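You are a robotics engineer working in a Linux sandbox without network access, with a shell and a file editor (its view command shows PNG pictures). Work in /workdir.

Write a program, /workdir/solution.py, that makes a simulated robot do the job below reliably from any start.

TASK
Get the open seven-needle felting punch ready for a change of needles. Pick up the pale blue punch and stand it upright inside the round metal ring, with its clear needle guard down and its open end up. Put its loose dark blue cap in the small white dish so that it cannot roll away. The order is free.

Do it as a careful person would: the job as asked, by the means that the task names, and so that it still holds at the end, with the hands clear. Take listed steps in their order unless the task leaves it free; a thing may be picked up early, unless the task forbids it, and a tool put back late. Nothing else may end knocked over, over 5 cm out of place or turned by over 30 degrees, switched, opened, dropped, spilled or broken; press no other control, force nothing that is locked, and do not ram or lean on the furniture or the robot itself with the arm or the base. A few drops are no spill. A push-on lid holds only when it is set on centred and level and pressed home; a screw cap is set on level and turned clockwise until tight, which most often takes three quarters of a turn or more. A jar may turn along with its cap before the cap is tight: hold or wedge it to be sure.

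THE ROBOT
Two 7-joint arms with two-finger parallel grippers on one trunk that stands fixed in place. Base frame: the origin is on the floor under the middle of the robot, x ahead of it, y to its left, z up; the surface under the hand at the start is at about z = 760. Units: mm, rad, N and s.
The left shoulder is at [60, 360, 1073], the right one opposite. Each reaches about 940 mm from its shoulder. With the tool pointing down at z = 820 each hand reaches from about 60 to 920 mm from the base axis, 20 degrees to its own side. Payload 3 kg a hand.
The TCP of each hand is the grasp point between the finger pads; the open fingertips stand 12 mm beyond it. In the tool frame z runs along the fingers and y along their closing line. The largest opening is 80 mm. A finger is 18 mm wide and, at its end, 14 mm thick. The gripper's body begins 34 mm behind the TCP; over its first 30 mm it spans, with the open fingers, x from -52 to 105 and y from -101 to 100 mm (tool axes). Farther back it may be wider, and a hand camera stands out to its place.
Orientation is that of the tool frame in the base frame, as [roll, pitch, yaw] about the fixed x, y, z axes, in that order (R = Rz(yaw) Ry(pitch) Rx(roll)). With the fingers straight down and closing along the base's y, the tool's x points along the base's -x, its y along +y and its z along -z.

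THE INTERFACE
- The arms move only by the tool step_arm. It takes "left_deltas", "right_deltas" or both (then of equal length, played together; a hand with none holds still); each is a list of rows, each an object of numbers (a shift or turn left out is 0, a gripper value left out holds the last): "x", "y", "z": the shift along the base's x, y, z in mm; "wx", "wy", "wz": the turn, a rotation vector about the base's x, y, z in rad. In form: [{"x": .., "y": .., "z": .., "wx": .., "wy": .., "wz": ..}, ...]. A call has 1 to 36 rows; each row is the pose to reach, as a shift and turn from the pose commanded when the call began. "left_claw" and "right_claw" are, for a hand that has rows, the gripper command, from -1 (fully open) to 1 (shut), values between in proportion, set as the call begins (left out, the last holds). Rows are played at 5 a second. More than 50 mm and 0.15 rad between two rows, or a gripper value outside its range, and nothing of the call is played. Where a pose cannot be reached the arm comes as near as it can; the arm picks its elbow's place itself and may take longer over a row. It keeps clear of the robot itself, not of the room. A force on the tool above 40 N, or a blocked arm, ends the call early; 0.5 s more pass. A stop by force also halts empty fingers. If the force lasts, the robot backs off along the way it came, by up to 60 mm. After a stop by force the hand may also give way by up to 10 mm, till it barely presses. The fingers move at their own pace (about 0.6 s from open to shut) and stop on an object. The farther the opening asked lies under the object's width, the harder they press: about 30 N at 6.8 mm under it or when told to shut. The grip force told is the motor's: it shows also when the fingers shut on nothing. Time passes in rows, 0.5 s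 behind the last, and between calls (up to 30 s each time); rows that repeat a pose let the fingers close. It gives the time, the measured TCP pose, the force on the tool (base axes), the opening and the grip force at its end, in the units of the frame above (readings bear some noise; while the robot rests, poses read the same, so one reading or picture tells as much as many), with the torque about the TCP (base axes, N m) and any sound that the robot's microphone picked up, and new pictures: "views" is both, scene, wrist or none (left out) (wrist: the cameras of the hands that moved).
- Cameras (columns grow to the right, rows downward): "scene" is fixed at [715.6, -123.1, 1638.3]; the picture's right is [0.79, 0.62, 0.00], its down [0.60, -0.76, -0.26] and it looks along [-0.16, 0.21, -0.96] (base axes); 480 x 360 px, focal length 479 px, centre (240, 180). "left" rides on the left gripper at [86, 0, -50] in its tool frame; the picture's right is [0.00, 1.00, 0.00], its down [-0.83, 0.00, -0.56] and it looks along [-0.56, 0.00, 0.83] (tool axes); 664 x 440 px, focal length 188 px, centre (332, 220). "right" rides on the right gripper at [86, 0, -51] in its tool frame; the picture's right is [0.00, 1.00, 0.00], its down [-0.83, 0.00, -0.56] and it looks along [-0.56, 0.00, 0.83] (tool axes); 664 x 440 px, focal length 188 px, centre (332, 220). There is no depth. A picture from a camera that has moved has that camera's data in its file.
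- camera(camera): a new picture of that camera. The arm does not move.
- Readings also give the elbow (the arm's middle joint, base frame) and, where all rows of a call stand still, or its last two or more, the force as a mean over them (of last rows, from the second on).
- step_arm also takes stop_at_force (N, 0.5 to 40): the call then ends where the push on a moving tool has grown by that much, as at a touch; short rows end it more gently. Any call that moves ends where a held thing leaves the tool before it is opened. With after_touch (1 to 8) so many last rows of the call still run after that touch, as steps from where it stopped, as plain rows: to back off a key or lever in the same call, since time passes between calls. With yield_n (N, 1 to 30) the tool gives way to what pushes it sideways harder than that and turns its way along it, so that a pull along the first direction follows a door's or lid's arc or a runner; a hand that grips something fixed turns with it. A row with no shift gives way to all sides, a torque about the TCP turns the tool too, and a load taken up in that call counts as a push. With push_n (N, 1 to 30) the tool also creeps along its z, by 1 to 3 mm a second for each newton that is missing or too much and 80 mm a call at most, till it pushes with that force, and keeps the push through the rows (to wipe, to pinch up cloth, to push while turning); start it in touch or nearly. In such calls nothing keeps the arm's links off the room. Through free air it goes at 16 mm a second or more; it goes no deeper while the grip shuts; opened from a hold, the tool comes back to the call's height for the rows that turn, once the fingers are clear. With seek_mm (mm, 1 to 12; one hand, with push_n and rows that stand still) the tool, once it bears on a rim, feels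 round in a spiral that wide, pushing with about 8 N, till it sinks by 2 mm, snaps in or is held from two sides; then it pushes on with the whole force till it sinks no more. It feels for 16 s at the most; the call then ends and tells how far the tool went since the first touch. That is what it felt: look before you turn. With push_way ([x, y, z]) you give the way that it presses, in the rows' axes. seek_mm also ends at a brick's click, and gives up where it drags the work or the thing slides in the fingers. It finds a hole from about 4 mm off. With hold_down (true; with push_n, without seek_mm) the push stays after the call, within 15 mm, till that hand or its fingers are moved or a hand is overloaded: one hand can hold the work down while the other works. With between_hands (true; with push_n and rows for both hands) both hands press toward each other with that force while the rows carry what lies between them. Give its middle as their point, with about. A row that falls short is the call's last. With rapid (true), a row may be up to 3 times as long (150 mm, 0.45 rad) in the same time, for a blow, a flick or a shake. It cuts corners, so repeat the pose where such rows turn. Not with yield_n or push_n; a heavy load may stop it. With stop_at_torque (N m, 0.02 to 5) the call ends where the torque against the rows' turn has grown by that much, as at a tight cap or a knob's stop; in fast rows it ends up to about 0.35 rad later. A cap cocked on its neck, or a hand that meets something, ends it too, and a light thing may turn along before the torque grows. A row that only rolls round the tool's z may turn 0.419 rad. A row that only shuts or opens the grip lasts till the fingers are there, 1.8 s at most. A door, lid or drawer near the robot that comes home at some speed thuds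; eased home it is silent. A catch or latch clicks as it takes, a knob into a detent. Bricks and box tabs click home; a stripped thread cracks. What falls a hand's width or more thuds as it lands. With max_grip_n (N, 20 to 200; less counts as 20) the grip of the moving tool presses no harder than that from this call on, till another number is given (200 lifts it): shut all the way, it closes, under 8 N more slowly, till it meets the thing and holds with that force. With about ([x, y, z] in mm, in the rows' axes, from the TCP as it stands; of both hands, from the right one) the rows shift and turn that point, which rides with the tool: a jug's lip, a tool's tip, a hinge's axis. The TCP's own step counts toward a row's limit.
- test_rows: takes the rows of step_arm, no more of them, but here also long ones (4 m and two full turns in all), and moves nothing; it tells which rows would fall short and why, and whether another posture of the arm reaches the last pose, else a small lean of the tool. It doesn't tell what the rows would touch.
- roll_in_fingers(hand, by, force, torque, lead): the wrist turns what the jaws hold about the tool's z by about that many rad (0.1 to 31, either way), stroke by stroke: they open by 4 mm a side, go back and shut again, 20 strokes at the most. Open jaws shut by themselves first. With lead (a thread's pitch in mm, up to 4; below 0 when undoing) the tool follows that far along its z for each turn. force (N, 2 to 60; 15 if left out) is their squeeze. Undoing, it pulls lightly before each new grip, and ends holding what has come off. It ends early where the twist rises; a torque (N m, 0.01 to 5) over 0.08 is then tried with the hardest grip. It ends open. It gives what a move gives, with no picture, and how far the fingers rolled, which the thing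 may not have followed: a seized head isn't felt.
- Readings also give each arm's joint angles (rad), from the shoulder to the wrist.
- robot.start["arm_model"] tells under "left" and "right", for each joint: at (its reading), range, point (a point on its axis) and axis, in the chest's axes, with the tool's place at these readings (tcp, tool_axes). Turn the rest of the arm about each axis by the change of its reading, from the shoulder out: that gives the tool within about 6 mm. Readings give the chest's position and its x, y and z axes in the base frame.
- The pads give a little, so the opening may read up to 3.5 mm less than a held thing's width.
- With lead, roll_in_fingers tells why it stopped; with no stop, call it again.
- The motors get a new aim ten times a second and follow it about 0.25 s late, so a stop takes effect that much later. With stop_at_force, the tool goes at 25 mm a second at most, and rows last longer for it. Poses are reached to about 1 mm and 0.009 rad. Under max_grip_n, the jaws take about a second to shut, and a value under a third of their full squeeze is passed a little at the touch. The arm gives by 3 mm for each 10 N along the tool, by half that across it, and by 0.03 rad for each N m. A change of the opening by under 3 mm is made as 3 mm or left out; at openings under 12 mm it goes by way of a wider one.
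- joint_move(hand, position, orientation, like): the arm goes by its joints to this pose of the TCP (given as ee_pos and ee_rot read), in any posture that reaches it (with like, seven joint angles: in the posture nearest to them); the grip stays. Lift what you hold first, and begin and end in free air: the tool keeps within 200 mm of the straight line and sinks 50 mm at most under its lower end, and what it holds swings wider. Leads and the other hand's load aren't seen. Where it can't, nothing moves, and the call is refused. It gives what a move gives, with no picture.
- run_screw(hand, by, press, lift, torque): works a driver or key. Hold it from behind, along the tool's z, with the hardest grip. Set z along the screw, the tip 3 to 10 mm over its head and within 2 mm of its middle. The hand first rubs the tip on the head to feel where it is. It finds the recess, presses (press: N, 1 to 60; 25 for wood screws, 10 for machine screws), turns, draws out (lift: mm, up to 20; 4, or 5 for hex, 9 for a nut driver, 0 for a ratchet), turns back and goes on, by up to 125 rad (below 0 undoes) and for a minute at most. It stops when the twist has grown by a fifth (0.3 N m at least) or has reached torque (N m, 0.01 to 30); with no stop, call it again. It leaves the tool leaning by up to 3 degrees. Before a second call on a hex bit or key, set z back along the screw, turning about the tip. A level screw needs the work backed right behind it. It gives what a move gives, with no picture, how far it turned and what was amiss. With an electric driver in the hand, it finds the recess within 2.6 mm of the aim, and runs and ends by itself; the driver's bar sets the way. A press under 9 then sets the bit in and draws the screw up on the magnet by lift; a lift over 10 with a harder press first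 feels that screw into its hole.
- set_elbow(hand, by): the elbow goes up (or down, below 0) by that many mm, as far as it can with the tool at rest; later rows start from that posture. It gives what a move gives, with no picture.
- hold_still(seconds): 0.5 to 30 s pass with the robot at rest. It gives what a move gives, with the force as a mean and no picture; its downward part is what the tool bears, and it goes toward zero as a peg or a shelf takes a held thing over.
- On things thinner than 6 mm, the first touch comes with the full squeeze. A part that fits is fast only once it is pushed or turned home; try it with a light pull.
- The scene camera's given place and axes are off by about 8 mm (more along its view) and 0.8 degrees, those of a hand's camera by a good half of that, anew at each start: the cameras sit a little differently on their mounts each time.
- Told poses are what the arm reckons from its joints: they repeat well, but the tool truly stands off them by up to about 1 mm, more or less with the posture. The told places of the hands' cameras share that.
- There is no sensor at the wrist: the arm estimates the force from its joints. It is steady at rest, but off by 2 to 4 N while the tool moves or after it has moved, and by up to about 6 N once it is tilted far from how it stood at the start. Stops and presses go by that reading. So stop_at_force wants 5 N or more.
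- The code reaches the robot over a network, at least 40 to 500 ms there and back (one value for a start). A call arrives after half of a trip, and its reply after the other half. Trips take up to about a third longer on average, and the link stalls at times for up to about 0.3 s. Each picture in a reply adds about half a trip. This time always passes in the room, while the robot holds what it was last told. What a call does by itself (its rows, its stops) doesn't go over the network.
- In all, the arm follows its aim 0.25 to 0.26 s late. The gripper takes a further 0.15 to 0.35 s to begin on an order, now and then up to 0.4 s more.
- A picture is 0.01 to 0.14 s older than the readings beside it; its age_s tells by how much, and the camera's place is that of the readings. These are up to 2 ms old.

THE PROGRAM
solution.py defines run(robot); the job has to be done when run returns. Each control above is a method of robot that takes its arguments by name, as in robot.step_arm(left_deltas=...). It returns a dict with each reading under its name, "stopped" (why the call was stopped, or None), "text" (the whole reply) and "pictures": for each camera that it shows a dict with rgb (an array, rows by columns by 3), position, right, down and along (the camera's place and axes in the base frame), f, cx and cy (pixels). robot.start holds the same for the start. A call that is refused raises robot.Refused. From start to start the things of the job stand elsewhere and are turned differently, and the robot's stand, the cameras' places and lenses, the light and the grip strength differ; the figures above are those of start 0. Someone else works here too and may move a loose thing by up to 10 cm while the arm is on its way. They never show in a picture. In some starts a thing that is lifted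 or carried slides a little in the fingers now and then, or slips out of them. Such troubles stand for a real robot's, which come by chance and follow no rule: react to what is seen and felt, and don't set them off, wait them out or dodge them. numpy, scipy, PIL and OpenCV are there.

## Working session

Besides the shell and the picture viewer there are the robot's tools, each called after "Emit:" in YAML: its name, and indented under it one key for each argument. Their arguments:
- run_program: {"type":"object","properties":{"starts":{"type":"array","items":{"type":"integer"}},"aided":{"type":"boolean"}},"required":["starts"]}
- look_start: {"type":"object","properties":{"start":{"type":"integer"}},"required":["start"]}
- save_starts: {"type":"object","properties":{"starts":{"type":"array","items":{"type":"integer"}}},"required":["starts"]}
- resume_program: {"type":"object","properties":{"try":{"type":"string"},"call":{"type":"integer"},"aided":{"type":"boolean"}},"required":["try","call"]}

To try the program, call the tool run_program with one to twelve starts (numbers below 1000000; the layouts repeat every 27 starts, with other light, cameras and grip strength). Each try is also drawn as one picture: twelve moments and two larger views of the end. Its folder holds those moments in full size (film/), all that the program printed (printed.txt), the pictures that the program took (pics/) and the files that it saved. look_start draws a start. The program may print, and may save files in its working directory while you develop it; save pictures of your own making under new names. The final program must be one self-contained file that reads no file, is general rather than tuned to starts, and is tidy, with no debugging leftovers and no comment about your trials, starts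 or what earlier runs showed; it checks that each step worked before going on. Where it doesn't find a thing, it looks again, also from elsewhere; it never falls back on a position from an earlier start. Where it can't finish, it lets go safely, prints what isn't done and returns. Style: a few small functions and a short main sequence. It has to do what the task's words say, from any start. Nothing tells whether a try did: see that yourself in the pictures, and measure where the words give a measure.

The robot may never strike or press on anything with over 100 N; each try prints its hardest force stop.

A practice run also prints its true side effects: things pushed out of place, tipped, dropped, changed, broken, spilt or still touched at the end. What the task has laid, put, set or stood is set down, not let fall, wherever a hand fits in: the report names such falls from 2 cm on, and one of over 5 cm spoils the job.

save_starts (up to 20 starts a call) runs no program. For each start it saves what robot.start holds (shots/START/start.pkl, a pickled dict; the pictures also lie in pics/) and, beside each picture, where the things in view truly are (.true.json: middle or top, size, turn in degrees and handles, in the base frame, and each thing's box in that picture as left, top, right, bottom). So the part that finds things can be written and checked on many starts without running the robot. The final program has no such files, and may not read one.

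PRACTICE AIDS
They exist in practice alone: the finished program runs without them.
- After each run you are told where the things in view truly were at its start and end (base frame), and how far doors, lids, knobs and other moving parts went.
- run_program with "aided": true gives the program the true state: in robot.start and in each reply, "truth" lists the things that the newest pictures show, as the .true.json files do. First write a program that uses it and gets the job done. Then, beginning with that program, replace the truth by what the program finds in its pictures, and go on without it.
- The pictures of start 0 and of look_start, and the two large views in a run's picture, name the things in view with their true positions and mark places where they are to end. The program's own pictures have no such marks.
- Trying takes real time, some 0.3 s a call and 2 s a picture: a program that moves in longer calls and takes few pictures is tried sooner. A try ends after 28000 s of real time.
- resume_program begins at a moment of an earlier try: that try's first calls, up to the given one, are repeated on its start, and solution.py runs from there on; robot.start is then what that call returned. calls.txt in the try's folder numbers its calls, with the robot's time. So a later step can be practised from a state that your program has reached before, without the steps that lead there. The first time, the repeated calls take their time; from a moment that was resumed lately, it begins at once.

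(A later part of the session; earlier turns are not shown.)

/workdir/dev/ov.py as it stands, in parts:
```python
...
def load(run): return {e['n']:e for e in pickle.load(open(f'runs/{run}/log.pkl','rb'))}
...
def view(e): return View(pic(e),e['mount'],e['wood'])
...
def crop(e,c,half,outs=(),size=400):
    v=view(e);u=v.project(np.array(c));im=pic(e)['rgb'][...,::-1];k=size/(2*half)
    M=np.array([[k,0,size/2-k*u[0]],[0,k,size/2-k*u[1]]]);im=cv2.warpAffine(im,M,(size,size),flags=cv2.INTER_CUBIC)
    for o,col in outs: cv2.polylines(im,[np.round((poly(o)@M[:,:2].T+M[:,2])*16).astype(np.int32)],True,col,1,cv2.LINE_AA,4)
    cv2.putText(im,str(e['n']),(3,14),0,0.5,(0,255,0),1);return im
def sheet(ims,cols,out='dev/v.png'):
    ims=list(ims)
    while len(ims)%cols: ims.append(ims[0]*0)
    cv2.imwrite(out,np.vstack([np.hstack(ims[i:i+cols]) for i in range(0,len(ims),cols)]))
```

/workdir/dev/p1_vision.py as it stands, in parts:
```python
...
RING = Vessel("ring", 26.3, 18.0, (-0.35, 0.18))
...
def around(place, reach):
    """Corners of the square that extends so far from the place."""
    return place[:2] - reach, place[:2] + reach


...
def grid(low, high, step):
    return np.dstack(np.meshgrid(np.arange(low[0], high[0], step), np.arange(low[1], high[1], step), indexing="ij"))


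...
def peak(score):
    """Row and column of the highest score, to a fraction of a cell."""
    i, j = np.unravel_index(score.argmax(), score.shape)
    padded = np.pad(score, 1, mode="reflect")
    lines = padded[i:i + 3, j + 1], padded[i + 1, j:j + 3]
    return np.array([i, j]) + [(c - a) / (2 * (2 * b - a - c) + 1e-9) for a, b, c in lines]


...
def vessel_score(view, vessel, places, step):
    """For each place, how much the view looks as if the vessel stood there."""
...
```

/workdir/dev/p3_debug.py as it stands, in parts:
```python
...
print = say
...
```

Emit:
run_program:
  starts: [1,2,3,4,5,6]
  aided: true

```text
start 1: the program ran to its end; ended at 233 s after 116 calls; force stops 0; side effects: none; picture: runs/009_start1/film.png
truly, at the start (base frame, mm): seven-needle felting punch middle [744.0, -31.0, 786.0], turned 36.0 degrees; round felting mould top [365.0, 154.0, 759.0], turned -180.0 degrees; punch cap middle [689.0, -176.0, 775.0], turned -85.0 degrees; sorting dish middle [415.0, 22.0, 772.0], turned 24.0 degrees; yellow wool tuft middle [721.0, 380.0, 769.0]; round felting mould middle [365.0, 154.0, 769.0], turned -180.0 degrees; lilac wool tuft middle [667.0, 450.0, 771.0]; white foam block middle [727.0, -302.0, 770.0]; folded pipe cleaner middle [822.0, -244.0, 809.0]; wooden holder handle middle [713.0, -149.0, 773.0], turned -90.0 degrees; clear needle guard middle [718.0, 5.0, 786.0], slid to -0.0 (shut 0.0, open 22.0); red wool scrap middle [820.0, -263.0, 786.0]; leather thumb guard middle [759.0, -186.0, 764.0]; wooden three-needle holder middle [745.0, -149.0, 773.0], turned -90.0 degrees; slim wooden needle holder middle [713.0, -130.0, 766.0], turned 89.0 degrees; brown wool tuft middle [791.0, 417.0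, 771.0]
truly, at the end (base frame, mm): seven-needle felting punch middle [365.0, 155.0, 821.0], turned -53.0 degrees; round felting mould top [365.0, 154.0, 759.0], turned -180.0 degrees; punch cap middle [415.0, 22.0, 778.0], turned -43.0 degrees; sorting dish middle [415.0, 22.0, 772.0], turned 23.0 degrees; guard lock collar middle [366.0, 156.0, 789.0], turned to 0.0 degrees (shut 0.0, open 60.0); clear needle guard middle [365.0, 155.0, 776.0], slid to -0.0 (shut 0.0, open 22.0); round felting mould middle [365.0, 154.0, 769.0], turned -180.0 degrees; lilac wool tuft middle [667.0, 450.0, 771.0]; yellow wool tuft middle [721.0, 380.0, 769.0]; white foam block middle [727.0, -302.0, 770.0]; tool drawer middle [549.0, 370.0, 664.0], slid to 0.0 (shut 0.0, open 300.0); wooden holder handle middle [713.0, -149.0, 773.0], turned -90.0 degrees; slim wooden needle holder middle [713.0, -130.0, 766.0], turned 89.0 degrees; notions drawer middle [549.0, -470.0, 664.0], slid to 0.0 (shut 0.0, open 300.0)
truly, parts that move: clear needle guard slides from 0 (shut) to 22 (open) mm: -0 at the start, -0 to 0.2 on the way, -0 at the end; kitchen scale tare button slides from 0 (shut) to 2 (open) mm: -0 at the start, -0 to -0 on the way, -0 at the end; guard lock collar turns from 0 (shut) to 60 (open) degrees: -0 at the start, -0 to -0 on the way, 0 at the end; tool drawer slides from 0 (shut) to 300 (open) mm: 0 at the start, 0 to 0 on the way, 0 at the end; notions drawer slides from 0 (shut) to 300 (open) mm: 0 at the start, 0 to 0 on the way, 0 at the end
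cap True punch True

start 2: the program ran to its end; ended at 236 s after 124 calls; force stops 0; side effects: none; picture: runs/009_start2/film.png
truly, at the start (base frame, mm): seven-needle felting punch middle [794.0, -31.0, 786.0], turned 36.0 degrees; round felting mould top [472.0, 41.0, 759.0], turned 47.0 degrees; punch cap middle [739.0, -177.0, 775.0], turned -85.0 degrees; sorting dish middle [512.0, -330.0, 772.0], turned 166.0 degrees; round felting mould middle [472.0, 41.0, 769.0], turned 47.0 degrees; clear needle guard middle [768.0, 5.0, 786.0], slid to -0.0 (shut 0.0, open 22.0); guard lock collar middle [776.0, -5.0, 786.0], turned to -0.0 degrees (shut 0.0, open 60.0); white foam block middle [777.0, -303.0, 770.0]; wooden holder handle middle [763.0, -149.0, 773.0], turned -90.0 degrees; slim wooden needle holder middle [763.0, -130.0, 766.0], turned 89.0 degrees; felting pad middle [833.0, -34.0, 766.0]; square shade card middle [874.0, 12.0, 772.0], its own corners [[811.0, 14.0, 772.0], [876.0, -50.0, 772.0], [936.0, 10.0, 772.0], [871.0, 74.0, 772.0]], 100% lying open; wooden three-needle holder middle [795.0, -149.0, 773.0], turned -90.0 degrees; yellow wool tuft middle [771.0, 380.0, 769.0]; leather thumb guard middle [809.0, -187.0, 764.0]; folded pipe cleaner middle [872.0, -244.0, 809.0]
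truly, at the end (base frame, mm): seven-needle felting punch middle [473.0, 41.0, 821.0], turned -68.0 degrees; round felting mould top [472.0, 41.0, 759.0], turned 47.0 degrees; punch cap middle [511.0, -330.0, 778.0], turned -85.0 degrees; sorting dish middle [512.0, -330.0, 772.0], turned 166.0 degrees; lilac wool tuft middle [717.0, 450.0, 771.0]; clear needle guard middle [473.0, 41.0, 776.0], slid to -0.0 (shut 0.0, open 22.0); round felting mould middle [472.0, 41.0, 769.0], turned 47.0 degrees; yellow wool tuft middle [771.0, 380.0, 769.0]; white foam block middle [777.0, -303.0, 770.0]; kitchen scale tare button middle [714.0, 535.0, 779.0], slid to -0.0 (shut 0.0, open 2.0)
truly, parts that move: clear needle guard slides from 0 (shut) to 22 (open) mm: -0 at the start, -0 to 0.8 on the way, -0 at the end; guard lock collar turns from 0 (shut) to 60 (open) degrees: -0 at the start, -0 to -0 on the way, 0 at the end; kitchen scale tare button slides from 0 (shut) to 2 (open) mm: -0 at the start, -0 to -0 on the way, -0 at the end
cap True punch True

start 3: the program ran to its end; ended at 233 s after 116 calls; force stops 0; side effects: none; picture: runs/009_start3/film.png
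truly, at the start (base frame, mm): seven-needle felting punch middle [744.0, 19.0, 786.0], turned 36.0 degrees; round felting mould top [532.0, 25.0, 759.0], turned 104.0 degrees; punch cap middle [689.0, -127.0, 775.0], turned -85.0 degrees; sorting dish middle [540.0, -131.0, 772.0], turned 175.0 degrees; round felting mould middle [532.0, 25.0, 769.0], turned 104.0 degrees; clear needle guard middle [718.0, 55.0, 786.0], slid to -0.0 (shut 0.0, open 22.0); guard lock collar middle [726.0, 45.0, 786.0], turned to -0.0 degrees (shut 0.0, open 60.0); felting pad middle [783.0, 16.0, 766.0]; slim wooden needle holder middle [713.0, -80.0, 766.0], turned 89.0 degrees; wooden holder handle middle [713.0, -99.0, 773.0], turned -90.0 degrees; square shade card middle [824.0, 62.0, 772.0], its own corners [[761.0, 64.0, 772.0], [826.0, 0.0, 772.0], [886.0, 60.0, 772.0], [821.0, 124.0, 772.0]], 100% lying open; white foam block middle [727.0, -253.0, 770.0]; wooden three-needle holder middle [745.0, -99.0, 773.0], turned -90.0 degrees; leaf-printed paper sheet middle [796.0, -283.0, 761.0], its own corners [[648.0, -147.0, 761.0], [621.0, -381.0, 761.0], [944.0, -419.0, 761.0], [971.0, -185.0, 761.0]], 100% lying open; tea-stained paper sheet middle [796.0, -282.0, 760.0], its own corners [[647.0, -148.0, 760.0], [622.0, -381.0, 760.0], [946.0, -416.0, 760.0], [970.0, -182.0, 760.0]], 100% lying open; folded pipe cleaner middle [822.0, -194.0, 809.0]
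truly, at the end (base frame, mm): seven-needle felting punch middle [533.0, 25.0, 821.0], turned -37.0 degrees; round felting mould top [532.0, 25.0, 759.0], turned 104.0 degrees; punch cap middle [533.0, -130.0, 778.0], turned -65.0 degrees; sorting dish middle [540.0, -131.0, 772.0], turned 175.0 degrees; lilac wool tuft middle [668.0, 500.0, 771.0]; white foam block middle [727.0, -253.0, 770.0]; yellow wool tuft middle [721.0, 430.0, 769.0]; clear needle guard middle [533.0, 25.0, 776.0], slid to -0.0 (shut 0.0, open 22.0); round felting mould middle [532.0, 25.0, 769.0], turned 104.0 degrees
truly, parts that move: clear needle guard slides from 0 (shut) to 22 (open) mm: -0 at the start, -0 to 1.4 on the way, -0 at the end; guard lock collar turns from 0 (shut) to 60 (open) degrees: -0 at the start, -0 to -0 on the way, 0 at the end; kitchen scale tare button slides from 0 (shut) to 2 (open) mm: -0 at the start, -0 to -0 on the way, -0 at the end
cap True punch True

start 4: the program ran to its end; ended at 242 s after 116 calls; force stops 0; side effects: none; picture: runs/009_start4/film.png
truly, at the start (base frame, mm): seven-needle felting punch middle [794.0, 19.0, 786.0], turned 36.0 degrees; round felting mould top [796.0, 207.0, 759.0], turned -11.0 degrees; punch cap middle [739.0, -126.0, 775.0], turned -85.0 degrees; sorting dish middle [482.0, -66.0, 772.0], turned 134.0 degrees; round felting mould middle [796.0, 207.0, 769.0], turned -11.0 degrees; clear needle guard middle [768.0, 55.0, 786.0], slid to -0.0 (shut 0.0, open 22.0); guard lock collar middle [776.0, 45.0, 786.0], turned to -0.0 degrees (shut 0.0, open 60.0); white foam block middle [777.0, -252.0, 770.0]; wooden holder handle middle [763.0, -99.0, 773.0], turned -90.0 degrees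; yellow wool tuft middle [771.0, 430.0, 769.0]; folded pipe cleaner middle [872.0, -194.0, 809.0]; leaf-printed paper sheet middle [846.0, -283.0, 761.0], its own corners [[698.0, -147.0, 761.0], [671.0, -381.0, 761.0], [994.0, -418.0, 761.0], [1021.0, -185.0, 761.0]], 100% lying open; leather thumb guard middle [809.0, -136.0, 764.0]; tea-stained paper sheet middle [846.0, -281.0, 760.0], its own corners [[697.0, -147.0, 760.0], [672.0, -381.0, 760.0], [996.0, -415.0, 760.0], [1020.0, -182.0, 760.0]], 100% lying open; red wool scrap middle [870.0, -213.0, 786.0]; slim wooden needle holder middle [763.0, -80.0, 766.0], turned 89.0 degrees
truly, at the end (base frame, mm): seven-needle felting punch middle [797.0, 207.0, 821.0], turned 7.0 degrees; round felting mould top [796.0, 207.0, 759.0], turned -11.0 degrees; punch cap middle [481.0, -67.0, 778.0], turned -55.0 degrees; sorting dish middle [482.0, -66.0, 772.0], turned 134.0 degrees; lilac wool tuft middle [717.0, 500.0, 771.0]; white foam block middle [777.0, -252.0, 770.0]; yellow wool tuft middle [771.0, 430.0, 769.0]
truly, parts that move: clear needle guard slides from 0 (shut) to 22 (open) mm: -0 at the start, -0 to -0 on the way, -0 at the end; guard lock collar turns from 0 (shut) to 60 (open) degrees: -0 at the start, -0 to -0 on the way, 0 at the end; kitchen scale tare button slides from 0 (shut) to 2 (open) mm: -0 at the start, -0 to -0 on the way, -0 at the end
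cap True punch True

start 5: the program ran to its end; ended at 260 s after 118 calls; force stops 0; side effects: none; picture: runs/009_start5/film.png
truly, at the start (base frame, mm): seven-needle felting punch middle [794.0, 19.0, 786.0], turned 36.0 degrees; round felting mould top [673.0, 233.0, 759.0], turned 15.0 degrees; punch cap middle [739.0, -127.0, 775.0], turned -85.0 degrees; sorting dish middle [439.0, -201.0, 772.0], turned 161.0 degrees; round felting mould middle [673.0, 233.0, 769.0], turned 15.0 degrees; white foam block middle [777.0, -253.0, 770.0]; clear needle guard middle [768.0, 55.0, 786.0], slid to -0.0 (shut 0.0, open 22.0); folded pipe cleaner middle [872.0, -194.0, 809.0]; guard lock collar middle [776.0, 45.0, 786.0], turned to -0.0 degrees (shut 0.0, open 60.0); leaf-printed paper sheet middle [846.0, -283.0, 761.0], its own corners [[698.0, -147.0, 761.0], [671.0, -381.0, 761.0], [994.0, -419.0, 761.0], [1021.0, -185.0, 761.0]], 100% lying open; tea-stained paper sheet middle [846.0, -282.0, 760.0], its own corners [[697.0, -148.0, 760.0], [672.0, -381.0, 760.0], [996.0, -416.0, 760.0], [1020.0, -182.0, 760.0]], 100% lying open; wooden holder handle middle [763.0, -99.0, 773.0], turned -90.0 degrees; red wool scrap middle [870.0, -213.0, 786.0]; pink wool curl middle [882.0, -228.0, 789.0]; leather thumb guard middle [809.0, -137.0, 764.0]; wooden three-needle holder middle [795.0, -99.0, 773.0], turned -90.0 degrees
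truly, at the end (base frame, mm): seven-needle felting punch middle [674.0, 231.0, 821.0], turned 21.0 degrees; round felting mould top [673.0, 233.0, 759.0], turned 15.0 degrees; punch cap middle [440.0, -204.0, 779.0], turned -68.0 degrees; sorting dish middle [439.0, -201.0, 772.0], turned 161.0 degrees; clear needle guard middle [674.0, 231.0, 776.0], slid to -0.0 (shut 0.0, open 22.0); round felting mould middle [673.0, 233.0, 769.0], turned 15.0 degrees; lilac wool tuft middle [718.0, 500.0, 771.0]; white foam block middle [777.0, -253.0, 770.0]; yellow wool tuft middle [771.0, 430.0, 769.0]
truly, parts that move: clear needle guard slides from 0 (shut) to 22 (open) mm: -0 at the start, -0 to -0 on the way, -0 at the end; guard lock collar turns from 0 (shut) to 60 (open) degrees: -0 at the start, -0 to -0 on the way, 0 at the end; kitchen scale tare button slides from 0 (shut) to 2 (open) mm: -0 at the start, -0 to -0 on the way, -0 at the end
cap True punch True

start 6: the program ran to its end; ended at 274 s after 122 calls; force stops 0; side effects: none; picture: runs/009_start6/film.png
truly, at the start (base frame, mm): seven-needle felting punch middle [794.0, -31.0, 786.0], turned 36.0 degrees; round felting mould top [424.0, 94.0, 759.0], turned -33.0 degrees; punch cap middle [739.0, -176.0, 775.0], turned -85.0 degrees; sorting dish middle [487.0, -295.0, 772.0], turned -174.0 degrees; round felting mould middle [424.0, 94.0, 769.0], turned -33.0 degrees; white foam block middle [777.0, -302.0, 770.0]; clear needle guard middle [768.0, 5.0, 786.0], slid to -0.0 (shut 0.0, open 22.0); guard lock collar middle [776.0, -5.0, 786.0], turned to -0.0 degrees (shut 0.0, open 60.0); wooden holder handle middle [763.0, -149.0, 773.0], turned -90.0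 degrees; yellow wool tuft middle [771.0, 380.0, 769.0]; slim wooden needle holder middle [763.0, -130.0, 766.0], turned 89.0 degrees; folded pipe cleaner middle [872.0, -244.0, 809.0]; leather thumb guard middle [809.0, -186.0, 764.0]; leaf-printed paper sheet middle [846.0, -333.0, 761.0], its own corners [[698.0, -197.0, 761.0], [671.0, -431.0, 761.0], [994.0, -468.0, 761.0], [1021.0, -235.0, 761.0]], 100% lying open; tea-stained paper sheet middle [846.0, -331.0, 760.0], its own corners [[697.0, -197.0, 760.0], [672.0, -431.0, 760.0], [996.0, -465.0, 760.0], [1020.0, -232.0, 760.0]], 100% lying open; wooden three-needle holder middle [795.0, -149.0, 773.0], turned -90.0 degrees
truly, at the end (base frame, mm): seven-needle felting punch middle [424.0, 95.0, 821.0], turned -53.0 degrees; round felting mould top [424.0, 94.0, 759.0], turned -33.0 degrees; punch cap middle [488.0, -295.0, 778.0], turned -82.0 degrees; sorting dish middle [487.0, -295.0, 772.0], turned -174.0 degrees; guard lock collar middle [425.0, 95.0, 789.0], turned to 0.0 degrees (shut 0.0, open 60.0); clear needle guard middle [424.0, 95.0, 776.0], slid to -0.0 (shut 0.0, open 22.0); round felting mould middle [424.0, 94.0, 769.0], turned -33.0 degrees; lilac wool tuft middle [717.0, 450.0, 771.0]; yellow wool tuft middle [771.0, 380.0, 769.0]; white foam block middle [777.0, -302.0, 770.0]
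truly, parts that move: clear needle guard slides from 0 (shut) to 22 (open) mm: -0 at the start, -0 to 0.1 on the way, -0 at the end; guard lock collar turns from 0 (shut) to 60 (open) degrees: -0 at the start, -0 to -0 on the way, 0 at the end; kitchen scale tare button slides from 0 (shut) to 2 (open) mm: -0 at the start, -0 to -0 on the way, -0 at the end
cap True punch True
```

```bash
cd /workdir; for s in 1 2 3 4 5 6; do echo "-- $s"; grep -h "# held\|!!\|Setback" runs/009_start$s/trace.txt | sed 's/   # held //' | tr '\n' ';' | tr -s ' ' | cut -c1-420; echo; done
```

```text
-- 1
cap [-0.4 -1. 2.5] False tilt 70;punch [ 1.1 -0.1 2.4] 20.5 tilt 90;punch [ 1.3 -0.2 2.3] 20.3 tilt 0;punch [1.1 0.3 1.2] 21.3 tilt 0;punch [1.2 0.4 2.1] 20.8 tilt 0;

-- 2
cap [0.1 0.4 3.8] False tilt 71;punch [0.1 0.1 2.8] 21.2 tilt 90;punch [0.5 0.6 2.4] 21.2 tilt 0;punch [0.2 0.4 2.9] 21.2 tilt 0;punch [-0.2 0.1 3. ] 21.2 tilt 0;

-- 3
cap [0.7 0.1 2.7] False tilt 71;punch [-0.6 0.3 3.1] 20.5 tilt 90;punch [-0.9 -0.2 2.8] 20.5 tilt 0;punch [-0.3 -0.6 2.3] 20.5 tilt 0;punch [-0.5 0.2 2.8] 20.5 tilt 0;

-- 4
cap [ 2. -0.1 5.8] False tilt 74;punch [ 0.2 -0.1 2.7] 19.8 tilt 90;punch [ 2.4 -0. 2.6] 19.9 tilt 0;punch [ 2. -0.6 2. ] 19.4 tilt 0;punch [ 1.8 -0.4 2.4] 19.8 tilt 0;

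-- 5
cap [-0.2 -0.7 3. ] False tilt 70;punch [-1.4 -0. 4.3] 22.7 tilt 89;punch [ 4.7 -0.4 2.8] 20.0 tilt 1;punch [4.8 0. 2.7] 20.0 tilt 1;punch [ 4.7 -0.6 2.1] 21.3 tilt 1;

-- 6
cap [-0.8 -0.5 5.1] False tilt 72;punch [ 1.5 -0.2 2.1] 20.2 tilt 90;punch [0.9 0.3 2.6] 19.9 tilt 1;punch [ 1.7 -0.2 3. ] 18.9 tilt 1;punch [ 0.8 -0.2 2.5] 20.3 tilt 1;
```

Emit:
run_program:
  starts: [7,9,10,11,12,13,14,15,16,17]
  aided: true

```text
start 7: the program ran to its end; ended at 249 s after 124 calls; force stops 0; side effects: none; picture: runs/010_start7/film.png
truly, at the start (base frame, mm): seven-needle felting punch middle [794.0, -31.0, 786.0], turned 36.0 degrees; round felting mould top [671.0, -77.0, 759.0], turned -57.0 degrees; punch cap middle [739.0, -176.0, 775.0], turned -85.0 degrees; sorting dish middle [481.0, -410.0, 772.0], turned -125.0 degrees; round felting mould middle [671.0, -77.0, 769.0], turned -57.0 degrees; clear needle guard middle [768.0, 5.0, 786.0], slid to -0.0 (shut 0.0, open 22.0); guard lock collar middle [776.0, -5.0, 786.0], turned to -0.0 degrees (shut 0.0, open 60.0); slim wooden needle holder middle [763.0, -130.0, 766.0], turned 89.0 degrees; felting pad middle [833.0, -34.0, 766.0]; wooden holder handle middle [763.0, -149.0, 773.0], turned -90.0 degrees; square shade card middle [874.0, 12.0, 772.0], its own corners [[811.0, 14.0, 772.0], [876.0, -50.0, 772.0], [936.0, 10.0, 772.0], [871.0, 75.0, 772.0]], 100% lying open
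truly, at the end (base frame, mm): seven-needle felting punch middle [670.0, -79.0, 821.0], turned -19.0 degrees; round felting mould top [671.0, -77.0, 759.0], turned -57.0 degrees; punch cap middle [481.0, -411.0, 778.0], turned -97.0 degrees; sorting dish middle [481.0, -410.0, 772.0], turned -125.0 degrees; lilac wool tuft middle [717.0, 450.0, 771.0]; yellow wool tuft middle [771.0, 380.0, 769.0]; white foam block middle [777.0, -302.0, 770.0]; kitchen scale tare button middle [714.0, 535.0, 779.0], slid to -0.0 (shut 0.0, open 2.0); round felting mould middle [671.0, -77.0, 769.0], turned -57.0 degrees
truly, parts that move: clear needle guard slides from 0 (shut) to 22 (open) mm: -0 at the start, -0 to 2.6 on the way, -0 at the end; guard lock collar turns from 0 (shut) to 60 (open) degrees: -0 at the start, -0 to -0 on the way, 0 at the end; kitchen scale tare button slides from 0 (shut) to 2 (open) mm: -0 at the start, -0 to -0 on the way, -0 at the end
cap True punch True

start 9: the program ran to its end; ended at 243 s after 125 calls; force stops 0; side effects: none; picture: runs/010_start9/film.png
truly, at the start (base frame, mm): seven-needle felting punch middle [794.0, -31.0, 786.0], turned 36.0 degrees; round felting mould top [750.0, 184.0, 759.0], turned 41.0 degrees; punch cap middle [739.0, -177.0, 775.0], turned -85.0 degrees; sorting dish middle [626.0, -94.0, 772.0], turned -43.0 degrees; round felting mould middle [750.0, 184.0, 769.0], turned 41.0 degrees; clear needle guard middle [768.0, 5.0, 786.0], slid to -0.0 (shut 0.0, open 22.0); guard lock collar middle [776.0, -5.0, 786.0], turned to -0.0 degrees (shut 0.0, open 60.0); wooden holder handle middle [763.0, -149.0, 773.0], turned -90.0 degrees; white foam block middle [777.0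, -303.0, 770.0]; slim wooden needle holder middle [763.0, -130.0, 766.0], turned 89.0 degrees; yellow wool tuft middle [771.0, 380.0, 769.0]
truly, at the end (base frame, mm): seven-needle felting punch middle [750.0, 183.0, 821.0], turned 29.0 degrees; round felting mould top [750.0, 184.0, 759.0], turned 41.0 degrees; punch cap middle [628.0, -92.0, 778.0], turned -65.0 degrees; sorting dish middle [626.0, -94.0, 772.0], turned -43.0 degrees; lilac wool tuft middle [717.0, 450.0, 771.0]; yellow wool tuft middle [771.0, 380.0, 769.0]; kitchen scale tare button middle [714.0, 535.0, 779.0], slid to -0.0 (shut 0.0, open 2.0); white foam block middle [777.0, -303.0, 770.0]; clear needle guard middle [750.0, 183.0, 776.0], slid to -0.0 (shut 0.0, open 22.0); round felting mould middle [750.0, 184.0, 769.0], turned 41.0 degrees
truly, parts that move: clear needle guard slides from 0 (shut) to 22 (open) mm: -0 at the start, -0 to 0.8 on the way, -0 at the end; guard lock collar turns from 0 (shut) to 60 (open) degrees: -0 at the start, -0 to -0 on the way, 0 at the end; kitchen scale tare button slides from 0 (shut) to 2 (open) mm: -0 at the start, -0 to -0 on the way, -0 at the end
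cap True punch True

start 10: the program ran to its end; ended at 243 s after 116 calls; force stops 0; side effects: none; picture: runs/010_start10/film.png
truly, at the start (base frame, mm): seven-needle felting punch middle [744.0, 69.0, 786.0], turned 36.0 degrees; round felting mould top [502.0, 281.0, 759.0], turned 38.0 degrees; punch cap middle [689.0, -77.0, 775.0], turned -85.0 degrees; sorting dish middle [469.0, -179.0, 772.0], turned -69.0 degrees; round felting mould middle [502.0, 281.0, 769.0], turned 38.0 degrees; white foam block middle [727.0, -203.0, 770.0]; yellow wool tuft middle [721.0, 480.0, 769.0]; leaf-printed paper sheet middle [796.0, -233.0, 761.0], its own corners [[648.0, -97.0, 761.0], [621.0, -331.0, 761.0], [944.0, -369.0, 761.0], [971.0, -135.0, 761.0]], 100% lying open; tea-stained paper sheet middle [796.0, -232.0, 760.0], its own corners [[647.0, -98.0, 760.0], [622.0, -331.0, 760.0], [946.0, -366.0, 760.0], [970.0, -132.0, 760.0]], 100% lying open; folded pipe cleaner middle [822.0, -144.0, 809.0]; lilac wool tuft middle [668.0, 550.0, 771.0]; red wool scrap middle [820.0, -163.0, 786.0]; pink wool curl middle [832.0, -178.0, 789.0]; wooden holder handle middle [713.0, -49.0, 773.0], turned -90.0 degrees; leather thumb guard middle [759.0, -87.0, 764.0]; clear needle guard middle [718.0, 105.0, 786.0], slid to -0.0 (shut 0.0, open 22.0)
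truly, at the end (base frame, mm): seven-needle felting punch middle [501.0, 281.0, 821.0], turned -26.0 degrees; round felting mould top [502.0, 281.0, 759.0], turned 38.0 degrees; punch cap middle [471.0, -182.0, 778.0], turned -67.0 degrees; sorting dish middle [469.0, -179.0, 772.0], turned -69.0 degrees; guard lock collar middle [502.0, 281.0, 789.0], turned to 0.0 degrees (shut 0.0, open 60.0); clear needle guard middle [501.0, 281.0, 776.0], slid to -0.0 (shut 0.0, open 22.0); round felting mould middle [502.0, 281.0, 769.0], turned 38.0 degrees; white foam block middle [727.0, -203.0, 770.0]; yellow wool tuft middle [721.0, 480.0, 769.0]; lilac wool tuft middle [668.0, 550.0, 771.0]
truly, parts that move: clear needle guard slides from 0 (shut) to 22 (open) mm: -0 at the start, -0 to 0.9 on the way, -0 at the end; guard lock collar turns from 0 (shut) to 60 (open) degrees: -0 at the start, -0 to -0 on the way, 0 at the end; kitchen scale tare button slides from 0 (shut) to 2 (open) mm: -0 at the start, -0 to -0 on the way, -0 at the end
cap True punch True

start 11: the program ran to its end; ended at 1039 s after 452 calls; force stops 0; side effects: none; picture: runs/010_start11/film.png
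truly, at the start (base frame, mm): seven-needle felting punch middle [794.0, 19.0, 786.0], turned 36.0 degrees; round felting mould top [762.0, 195.0, 759.0], turned -132.0 degrees; punch cap middle [739.0, -126.0, 775.0], turned -85.0 degrees; sorting dish middle [569.0, -111.0, 772.0], turned -92.0 degrees; round felting mould middle [762.0, 195.0, 769.0], turned -132.0 degrees; clear needle guard middle [768.0, 55.0, 786.0], slid to -0.0 (shut 0.0, open 22.0); white foam block middle [777.0, -252.0, 770.0]; guard lock collar middle [776.0, 45.0, 786.0], turned to -0.0 degrees (shut 0.0, open 60.0); wooden holder handle middle [763.0, -99.0, 773.0], turned -90.0 degrees; leaf-printed paper sheet middle [846.0, -283.0, 761.0], its own corners [[698.0, -147.0, 761.0], [671.0, -381.0, 761.0], [994.0, -418.0, 761.0], [1021.0, -185.0, 761.0]], 100% lying open; tea-stained paper sheet middle [846.0, -281.0, 760.0], its own corners [[697.0, -147.0, 760.0], [672.0, -381.0, 760.0], [996.0, -415.0, 760.0], [1020.0, -182.0, 760.0]], 100% lying open; folded pipe cleaner middle [872.0, -194.0, 809.0]; leather thumb guard middle [809.0, -136.0, 764.0]; slim wooden needle holder middle [763.0, -80.0, 766.0], turned 89.0 degrees; red wool scrap middle [870.0, -213.0, 786.0]; felting pad middle [833.0, 16.0, 766.0]
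truly, at the end (base frame, mm): seven-needle felting punch middle [611.0, 258.0, 774.0], turned -26.0 degrees; round felting mould top [762.0, 195.0, 759.0], turned -132.0 degrees; punch cap middle [569.0, -111.0, 778.0], turned -64.0 degrees; sorting dish middle [569.0, -111.0, 772.0], turned -92.0 degrees; guard lock collar middle [624.0, 287.0, 775.0], turned to 0.0 degrees (shut 0.0, open 60.0); clear needle guard middle [630.0, 298.0, 774.0], slid to -0.0 (shut 0.0, open 22.0); lilac wool tuft middle [717.0, 500.0, 771.0]; white foam block middle [777.0, -252.0, 770.0]; yellow wool tuft middle [771.0, 430.0, 769.0]; round felting mould middle [762.0, 195.0, 769.0], turned -132.0 degrees
truly, parts that move: clear needle guard slides from 0 (shut) to 22 (open) mm: -0 at the start, -0 to -0 on the way, -0 at the end; guard lock collar turns from 0 (shut) to 60 (open) degrees: -0 at the start, -0 to -0 on the way, 0 at the end; kitchen scale tare button slides from 0 (shut) to 2 (open) mm: -0 at the start, -0 to -0 on the way, -0 at the end
Setback: the ring is not where it was seen
Setback: the ring is not where it was seen
Setback: the ring is not where it was seen
Setback: the ring is not where it was seen
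Setback: the ring is not where it was seen
Setback: the ring is not where it was seen
Setback: the punch cannot be gripped at a slant where it is
cap True punch False

start 12: the program ran to its end; ended at 222 s after 120 calls; force stops 0; side effects: none; picture: runs/010_start12/film.png
truly, at the start (base frame, mm): seven-needle felting punch middle [794.0, 19.0, 786.0], turned 36.0 degrees; round felting mould top [474.0, 150.0, 759.0], turned -19.0 degrees; punch cap middle [739.0, -126.0, 775.0], turned -85.0 degrees; sorting dish middle [549.0, -327.0, 772.0], turned 153.0 degrees; round felting mould middle [474.0, 150.0, 769.0], turned -19.0 degrees; clear needle guard middle [768.0, 55.0, 786.0], slid to -0.0 (shut 0.0, open 22.0); guard lock collar middle [776.0, 45.0, 786.0], turned to -0.0 degrees (shut 0.0, open 60.0); white foam block middle [777.0, -252.0, 770.0]
truly, at the end (base frame, mm): seven-needle felting punch middle [475.0, 149.0, 821.0], turned -42.0 degrees; round felting mould top [474.0, 150.0, 759.0], turned -19.0 degrees; punch cap middle [548.0, -328.0, 778.0], turned -87.0 degrees; sorting dish middle [549.0, -327.0, 772.0], turned 153.0 degrees; guard lock collar middle [475.0, 149.0, 789.0], turned to 0.0 degrees (shut 0.0, open 60.0); clear needle guard middle [475.0, 149.0, 776.0], slid to -0.0 (shut 0.0, open 22.0); round felting mould middle [474.0, 150.0, 769.0], turned -19.0 degrees; lilac wool tuft middle [717.0, 500.0, 771.0]; yellow wool tuft middle [771.0, 430.0, 769.0]; white foam block middle [777.0, -252.0, 770.0]
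truly, parts that move: clear needle guard slides from 0 (shut) to 22 (open) mm: -0 at the start, -0 to 1.9 on the way, -0 at the end; guard lock collar turns from 0 (shut) to 60 (open) degrees: -0 at the start, -0 to -0 on the way, 0 at the end; kitchen scale tare button slides from 0 (shut) to 2 (open) mm: -0 at the start, -0 to -0 on the way, -0 at the end
cap True punch True

start 13: the program ran to its end; ended at 226 s after 115 calls; force stops 0; side effects: none; picture: runs/010_start13/film.png
truly, at the start (base frame, mm): seven-needle felting punch middle [744.0, 19.0, 786.0], turned 36.0 degrees; round felting mould top [490.0, 117.0, 759.0], turned 165.0 degrees; punch cap middle [689.0, -126.0, 775.0], turned -85.0 degrees; sorting dish middle [474.0, -24.0, 772.0], turned 92.0 degrees; round felting mould middle [490.0, 117.0, 769.0], turned 165.0 degrees; yellow wool tuft middle [721.0, 430.0, 769.0]; white foam block middle [727.0, -252.0, 770.0]; lilac wool tuft middle [667.0, 500.0, 771.0]; folded pipe cleaner middle [822.0, -194.0, 809.0]; wooden holder handle middle [713.0, -99.0, 773.0], turned -90.0 degrees; red wool scrap middle [820.0, -213.0, 786.0]; blush wool scrap middle [811.0, -205.0, 777.0]; pink wool curl middle [832.0, -227.0, 789.0]; clear needle guard middle [718.0, 55.0, 786.0], slid to -0.0 (shut 0.0, open 22.0); leather thumb guard middle [759.0, -136.0, 764.0]; wooden three-needle holder middle [745.0, -99.0, 773.0], turned -90.0 degrees
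truly, at the end (base frame, mm): seven-needle felting punch middle [490.0, 118.0, 821.0], turned -41.0 degrees; round felting mould top [490.0, 117.0, 759.0], turned 165.0 degrees; punch cap middle [474.0, -25.0, 778.0], turned -51.0 degrees; sorting dish middle [474.0, -24.0, 772.0], turned 92.0 degrees; guard lock collar middle [491.0, 118.0, 789.0], turned to 0.0 degrees (shut 0.0, open 60.0); clear needle guard middle [490.0, 118.0, 776.0], slid to -0.0 (shut 0.0, open 22.0); round felting mould middle [490.0, 117.0, 769.0], turned 165.0 degrees; lilac wool tuft middle [667.0, 500.0, 771.0]; white foam block middle [727.0, -252.0, 770.0]; yellow wool tuft middle [721.0, 430.0, 769.0]
truly, parts that move: clear needle guard slides from 0 (shut) to 22 (open) mm: -0 at the start, -0 to 0.3 on the way, -0 at the end; kitchen scale tare button slides from 0 (shut) to 2 (open) mm: -0 at the start, -0 to -0 on the way, -0 at the end; guard lock collar turns from 0 (shut) to 60 (open) degrees: -0 at the start, -0 to -0 on the way, 0 at the end
cap True punch True

start 14: the program ran to its end; ended at 244 s after 120 calls; force stops 0; side effects: none; picture: runs/010_start14/film.png
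truly, at the start (base frame, mm): seven-needle felting punch middle [794.0, 19.0, 786.0], turned 36.0 degrees; round felting mould top [558.0, 158.0, 759.0], turned -17.0 degrees; punch cap middle [739.0, -126.0, 775.0], turned -85.0 degrees; sorting dish middle [482.0, -35.0, 772.0], turned -98.0 degrees; round felting mould middle [558.0, 158.0, 769.0], turned -17.0 degrees; clear needle guard middle [768.0, 55.0, 786.0], slid to -0.0 (shut 0.0, open 22.0); guard lock collar middle [776.0, 45.0, 786.0], turned to -0.0 degrees (shut 0.0, open 60.0); yellow wool tuft middle [771.0, 430.0, 769.0]; lilac wool tuft middle [717.0, 500.0, 771.0]; white foam block middle [777.0, -252.0, 770.0]; wooden holder handle middle [763.0, -99.0, 773.0], turned -90.0 degrees; felting pad middle [833.0, 16.0, 766.0]; square shade card middle [874.0, 62.0, 772.0], its own corners [[811.0, 64.0, 772.0], [876.0, 0.0, 772.0], [936.0, 60.0, 772.0], [871.0, 125.0, 772.0]], 100% lying open; slim wooden needle holder middle [763.0, -80.0, 766.0], turned 89.0 degrees; brown wool tuft middle [841.0, 467.0, 771.0]; wooden three-needle holder middle [795.0, -99.0, 773.0], turned -90.0 degrees
truly, at the end (base frame, mm): seven-needle felting punch middle [558.0, 158.0, 821.0], turned -28.0 degrees; round felting mould top [558.0, 158.0, 759.0], turned -17.0 degrees; punch cap middle [485.0, -36.0, 778.0], turned -54.0 degrees; sorting dish middle [482.0, -35.0, 772.0], turned -98.0 degrees; clear needle guard middle [558.0, 158.0, 776.0], slid to -0.0 (shut 0.0, open 22.0); round felting mould middle [558.0, 158.0, 769.0], turned -17.0 degrees; lilac wool tuft middle [717.0, 500.0, 771.0]; white foam block middle [777.0, -252.0, 770.0]; yellow wool tuft middle [771.0, 430.0, 769.0]
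truly, parts that move: clear needle guard slides from 0 (shut) to 22 (open) mm: -0 at the start, -0 to 1 on the way, -0 at the end; guard lock collar turns from 0 (shut) to 60 (open) degrees: -0 at the start, -0 to -0 on the way, 0 at the end; kitchen scale tare button slides from 0 (shut) to 2 (open) mm: -0 at the start, -0 to -0 on the way, -0 at the end
cap True punch True

start 15: the program ran to its end; ended at 578 s after 283 calls; force stops 0; side effects: none; picture: runs/010_start15/film.png
truly, at the start (base frame, mm): seven-needle felting punch middle [794.0, 19.0, 786.0], turned 36.0 degrees; round felting mould top [429.0, 162.0, 759.0], turned -70.0 degrees; punch cap middle [739.0, -126.0, 775.0], turned -85.0 degrees; sorting dish middle [620.0, 73.0, 772.0], turned -98.0 degrees; white foam block middle [777.0, -252.0, 770.0]; wooden holder handle middle [763.0, -99.0, 773.0], turned -90.0 degrees; round felting mould middle [429.0, 162.0, 769.0], turned -70.0 degrees; slim wooden needle holder middle [763.0, -80.0, 766.0], turned 89.0 degrees; wooden three-needle holder middle [795.0, -99.0, 773.0], turned -90.0 degrees; folded pipe cleaner middle [872.0, -194.0, 809.0]; leather thumb guard middle [809.0, -136.0, 764.0]; red wool scrap middle [870.0, -213.0, 786.0]; leather finger guard middle [838.0, -132.0, 766.0]; clear needle guard middle [768.0, 55.0, 786.0], slid to -0.0 (shut 0.0, open 22.0); leaf-printed paper sheet middle [846.0, -283.0, 761.0], its own corners [[698.0, -147.0, 761.0], [671.0, -381.0, 761.0], [994.0, -418.0, 761.0], [1021.0, -185.0, 761.0]], 100% lying open; tea-stained paper sheet middle [846.0, -281.0, 760.0], its own corners [[697.0, -147.0, 760.0], [672.0, -381.0, 760.0], [996.0, -415.0, 760.0], [1020.0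, -182.0, 760.0]], 100% lying open
truly, at the end (base frame, mm): seven-needle felting punch middle [429.0, 163.0, 821.0], turned -47.0 degrees; round felting mould top [429.0, 162.0, 759.0], turned -70.0 degrees; punch cap middle [701.0, -123.0, 776.0], turned -88.0 degrees; sorting dish middle [620.0, 73.0, 772.0], turned -98.0 degrees; guard lock collar middle [429.0, 164.0, 789.0], turned to 0.0 degrees (shut 0.0, open 60.0); clear needle guard middle [429.0, 163.0, 776.0], slid to -0.0 (shut 0.0, open 22.0); round felting mould middle [429.0, 162.0, 769.0], turned -70.0 degrees; lilac wool tuft middle [717.0, 500.0, 771.0]; white foam block middle [777.0, -252.0, 770.0]; yellow wool tuft middle [771.0, 430.0, 769.0]
truly, parts that move: clear needle guard slides from 0 (shut) to 22 (open) mm: -0 at the start, -0 to 0.1 on the way, -0 at the end; guard lock collar turns from 0 (shut) to 60 (open) degrees: -0 at the start, -0 to -0 on the way, 0 at the end; kitchen scale tare button slides from 0 (shut) to 2 (open) mm: -0 at the start, -0 to -0 on the way, -0 at the end
Setback: the right arm fell short
Setback: the right arm fell short
Setback: the right arm fell short
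Setback: the right arm fell short
Setback: the right arm fell short
Setback: the right arm fell short
Setback: the right arm fell short
cap False punch True

start 16: the program ran to its end; ended at 244 s after 125 calls; force stops 0; side effects: none; picture: runs/010_start16/film.png
truly, at the start (base frame, mm): seven-needle felting punch middle [794.0, -31.0, 786.0], turned 36.0 degrees; round felting mould top [678.0, -36.0, 759.0], turned -128.0 degrees; punch cap middle [739.0, -176.0, 775.0], turned -85.0 degrees; sorting dish middle [466.0, -188.0, 772.0], turned -123.0 degrees; round felting mould middle [678.0, -36.0, 769.0], turned -128.0 degrees; clear needle guard middle [768.0, 5.0, 786.0], slid to -0.0 (shut 0.0, open 22.0); guard lock collar middle [776.0, -5.0, 786.0], turned to -0.0 degrees (shut 0.0, open 60.0); white foam block middle [777.0, -302.0, 770.0]; wooden holder handle middle [763.0, -149.0, 773.0], turned -90.0 degrees; slim wooden needle holder middle [763.0, -130.0, 766.0], turned 89.0 degrees; felting pad middle [833.0, -34.0, 766.0]; leather thumb guard middle [809.0, -186.0, 764.0]; leaf-printed paper sheet middle [846.0, -333.0, 761.0], its own corners [[698.0, -197.0, 761.0], [671.0, -431.0, 761.0], [994.0, -468.0, 761.0], [1021.0, -235.0, 761.0]], 100% lying open; tea-stained paper sheet middle [846.0, -331.0, 760.0], its own corners [[697.0, -197.0, 760.0], [672.0, -431.0, 760.0], [996.0, -465.0, 760.0], [1020.0, -232.0, 760.0]], 100% lying open; wooden three-needle holder middle [795.0, -149.0, 773.0], turned -90.0 degrees; square shade card middle [874.0, 12.0, 772.0], its own corners [[811.0, 14.0, 772.0], [876.0, -50.0, 772.0], [936.0, 10.0, 772.0], [871.0, 75.0, 772.0]], 100% lying open
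truly, at the end (base frame, mm): seven-needle felting punch middle [677.0, -36.0, 821.0], turned -16.0 degrees; round felting mould top [678.0, -36.0, 759.0], turned -128.0 degrees; punch cap middle [466.0, -188.0, 778.0], turned -67.0 degrees; sorting dish middle [466.0, -188.0, 772.0], turned -123.0 degrees; lilac wool tuft middle [717.0, 450.0, 771.0]; yellow wool tuft middle [771.0, 380.0, 769.0]; white foam block middle [777.0, -302.0, 770.0]; kitchen scale tare button middle [714.0, 535.0, 779.0], slid to -0.0 (shut 0.0, open 2.0)
truly, parts that move: clear needle guard slides from 0 (shut) to 22 (open) mm: -0 at the start, -0 to 1.5 on the way, -0 at the end; guard lock collar turns from 0 (shut) to 60 (open) degrees: -0 at the start, -0 to -0 on the way, 0 at the end; kitchen scale tare button slides from 0 (shut) to 2 (open) mm: -0 at the start, -0 to -0 on the way, -0 at the end
cap True punch True

start 17: the program ran to its end; ended at 689 s after 313 calls; force stops 0; side effects: none; picture: runs/010_start17/film.png
truly, at the start (base frame, mm): seven-needle felting punch middle [794.0, 19.0, 786.0], turned 36.0 degrees; round felting mould top [756.0, 276.0, 759.0], turned -176.0 degrees; punch cap middle [739.0, -126.0, 775.0], turned -85.0 degrees; sorting dish middle [644.0, 18.0, 772.0], turned -169.0 degrees; white foam block middle [777.0, -252.0, 770.0]; round felting mould middle [756.0, 276.0, 769.0], turned -176.0 degrees; wooden holder handle middle [763.0, -99.0, 773.0], turned -90.0 degrees; clear needle guard middle [768.0, 55.0, 786.0], slid to -0.0 (shut 0.0, open 22.0); slim wooden needle holder middle [763.0, -80.0, 766.0], turned 89.0 degrees; folded pipe cleaner middle [872.0, -194.0, 809.0]; leather thumb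 guard middle [809.0, -136.0, 764.0]; guard lock collar middle [776.0, 45.0, 786.0], turned to -0.0 degrees (shut 0.0, open 60.0); wooden three-needle holder middle [795.0, -99.0, 773.0], turned -90.0 degrees; leaf-printed paper sheet middle [846.0, -283.0, 761.0], its own corners [[698.0, -147.0, 761.0], [671.0, -381.0, 761.0], [994.0, -418.0, 761.0], [1021.0, -185.0, 761.0]], 100% lying open; tea-stained paper sheet middle [846.0, -281.0, 760.0], its own corners [[697.0, -147.0, 760.0], [672.0, -381.0, 760.0], [996.0, -415.0, 760.0], [1020.0, -182.0, 760.0]], 100% lying open; red wool scrap middle [870.0, -213.0, 786.0]
truly, at the end (base frame, mm): seven-needle felting punch middle [758.0, 275.0, 821.0], turned 5.0 degrees; round felting mould top [756.0, 276.0, 759.0], turned -176.0 degrees; punch cap middle [702.0, -136.0, 775.0], turned -94.0 degrees; sorting dish middle [644.0, 18.0, 772.0], turned -169.0 degrees; clear needle guard middle [758.0, 275.0, 776.0], slid to -0.0 (shut 0.0, open 22.0); round felting mould middle [756.0, 276.0, 769.0], turned -176.0 degrees; lilac wool tuft middle [717.0, 500.0, 771.0]; white foam block middle [777.0, -252.0, 770.0]; yellow wool tuft middle [771.0, 430.0, 769.0]
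truly, parts that move: clear needle guard slides from 0 (shut) to 22 (open) mm: -0 at the start, -0 to -0 on the way, -0 at the end; guard lock collar turns from 0 (shut) to 60 (open) degrees: -0 at the start, -0 to -0 on the way, 0 at the end; kitchen scale tare button slides from 0 (shut) to 2 (open) mm: -0 at the start, -0 to -0 on the way, -0 at the end
Setback: the right arm fell short
Setback: the right arm fell short
Setback: the right arm fell short
Setback: the right arm fell short
Setback: the right arm fell short
Setback: the right arm fell short
Setback: the right arm fell short
cap False punch True
```

```bash
cd /workdir; cat > dev/held.sh <<'E'
for d in runs/$1_start*; do echo -n "${d#*_start}: "; grep -h "# held\|!!\|Setback" $d/trace.txt | sed 's/   # held //; s/False //; s/tilt /t/; s/punch //' | head -${2:-6} | tr '\n' ';' | tr -s ' ' | cut -c1-300; echo; done
E
sh dev/held.sh 010; grep -B4 -m1 "back_off" runs/010_start15/trace.txt | cut -c1-170;  grep -B4 -m1 "back_off" runs/010_start17/trace.txt | cut -c1-170; python3 - <<'E'
import sys;sys.path.insert(0,'/workdir/dev')
from ov import *
L=load('010_start11');ims=[]
for n,e in list(L.items()):
    if 'sight_vessel' in e['who'] and e['hand']=='left' and len(ims)<3:
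        v=view(e);r=np.array(e['truth']['ring']['centre']);P=grid(*around(r,180),1.5);S=vessel_score(v,RING,P,1.5)
        print(n,S.max(),P[0,0]+1.5*peak(S)-r[:2]);ims.append(crop(e,r,50,[],330))
sheet(ims,3)
E
```

```text
10: cap [-0.8 -0.4 3.5] t72;[ 0.7 -0.3 3. ] 19.9 t90;[-0.1 0.2 3.2] 19.8 t0;[-0. -0.3 3.4] 19.8 t0;[ 0.3 -0.2 2.4] 20.1 t0;

11: cap [1.3 0.5 2.1] t70;[ 1.9 -0.8 2.3] 19.6 t90;[1.8 0. 2.4] 19.9 t1;[1.6 0. 3.2] 19.5 t1;[ 1.5 -0.1 3.4] 19.5 t1;Setback: the ring is not where it was seen;

12: cap [0.9 0.3 3.4] t71;[0.5 0.1 3.2] 19.8 t90;[-1.3 0.7 3.8] 20.9 t1;[-0.3 0.5 2.9] 20.1 t0;[-0.9 1.1 3.2] 20.5 t1;

13: cap [1.3 0.1 2.3] t70;[1.5 0.1 3.4] 20.3 t90;[1.3 0.4 2.8] 19.7 t0;[0.9 0.1 3.4] 20.3 t0;[1. 0.1 2.9] 20.2 t0;

14: cap [-0.2 0.2 3. ] t70;[ 1.7 -0.7 2.8] 20.1 t90;[ 1.5 -0.2 2.8] 20.0 t1;[ 1.3 -0.4 2.6] 20.4 t1;[1.3 0.2 3.4] 20.1 t1;

15: Setback: the right arm fell short;Setback: the right arm fell short;Setback: the right arm fell short;Setback: the right arm fell short;Setback: the right arm fell short;Setback: the right arm fell short;

16: cap [-0.3 -1.2 3.2] t71;[0.1 0.2 3.3] 20.3 t90;[-1.3 0.4 2.9] 21.5 t1;[-1.4 0.3 3.2] 20.1 t1;[-0.8 -0.1 3.5] 20.6 t1;

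17: Setback: the right arm fell short;Setback: the right arm fell short;Setback: the right arm fell short;Setback: the right arm fell short;Setback: the right arm fell short;Setback: the right arm fell short;

7: cap [-0.5 -0.5 2.5] t71;[0. 0.5 3.2] 20.5 t90;[-0.3 0.2 2.8] 20.6 t0;[-0.6 0. 3.1] 20.1 t1;[-0.4 -0.3 3.1] 20.6 t0;

9: cap [-1.4 1.3 2.8] t71;[-0.2 0.2 3. ] 20.6 t90;[0.3 0.2 3.1] 20.5 t0;[-0.6 0.1 3.6] 20.8 t0;[ 0.3 -0.3 3.4] 20.6 t0;

35 t70 r put_cap_in_dish/take_cap/grip/set_fingers [ 725. -126.  779.] q [ 0.4  0.9 -0.1  1.5  0.1  0.8  0.2] w 29.6 Fz -0.5  
36 t72 r put_cap_in_dish/move [ 724. -126.  819.] q [ 0.4  0.8 -0.1  1.5  0.1  0.8  0.2] w 29.6 Fz -1.5  
37 t75 r put_cap_in_dish/sight_vessel/move [684.  54. 818.] q [0.6 1.4 0.  0.5 0.  1.6 0.1] w 29.4 Fz 0.1  
Setback: the right arm fell short
38 t77 r back_off/move [684.  54. 861.] q [0.6 1.2 0.  0.6 0.  1.6 0.1] w 29.4 Fz -1.0  
39 t84 r put_cap_in_dish/take_cap/grip/set_fingers [ 725. -128.  778.] q [ 0.4  0.9 -0.1  1.5  0.1  0.8  0.2] w 29.8 Fz -0.9  
40 t86 r put_cap_in_dish/move [ 725. -128.  818.] q [ 0.4  0.8 -0.1  1.5  0.1  0.8  0.2] w 29.8 Fz -2.0  
41 t90 r put_cap_in_dish/sight_vessel/move [708.  14. 817.] q [0.5 1.3 0.  0.5 0.  1.6 0.1] w 29.8 Fz -1.9  
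Setback: the right arm fell short
42 t92 r back_off/move [707.  14. 861.] q [0.5 1.2 0.  0.6 0.  1.6 0.1] w 29.8 Fz -1.8  
103 0.4131167 [-1.5  3.4]
105 0.24305016 [ 75.5 -55.1]
107 0.23403476 [139.2 -58.9]
```

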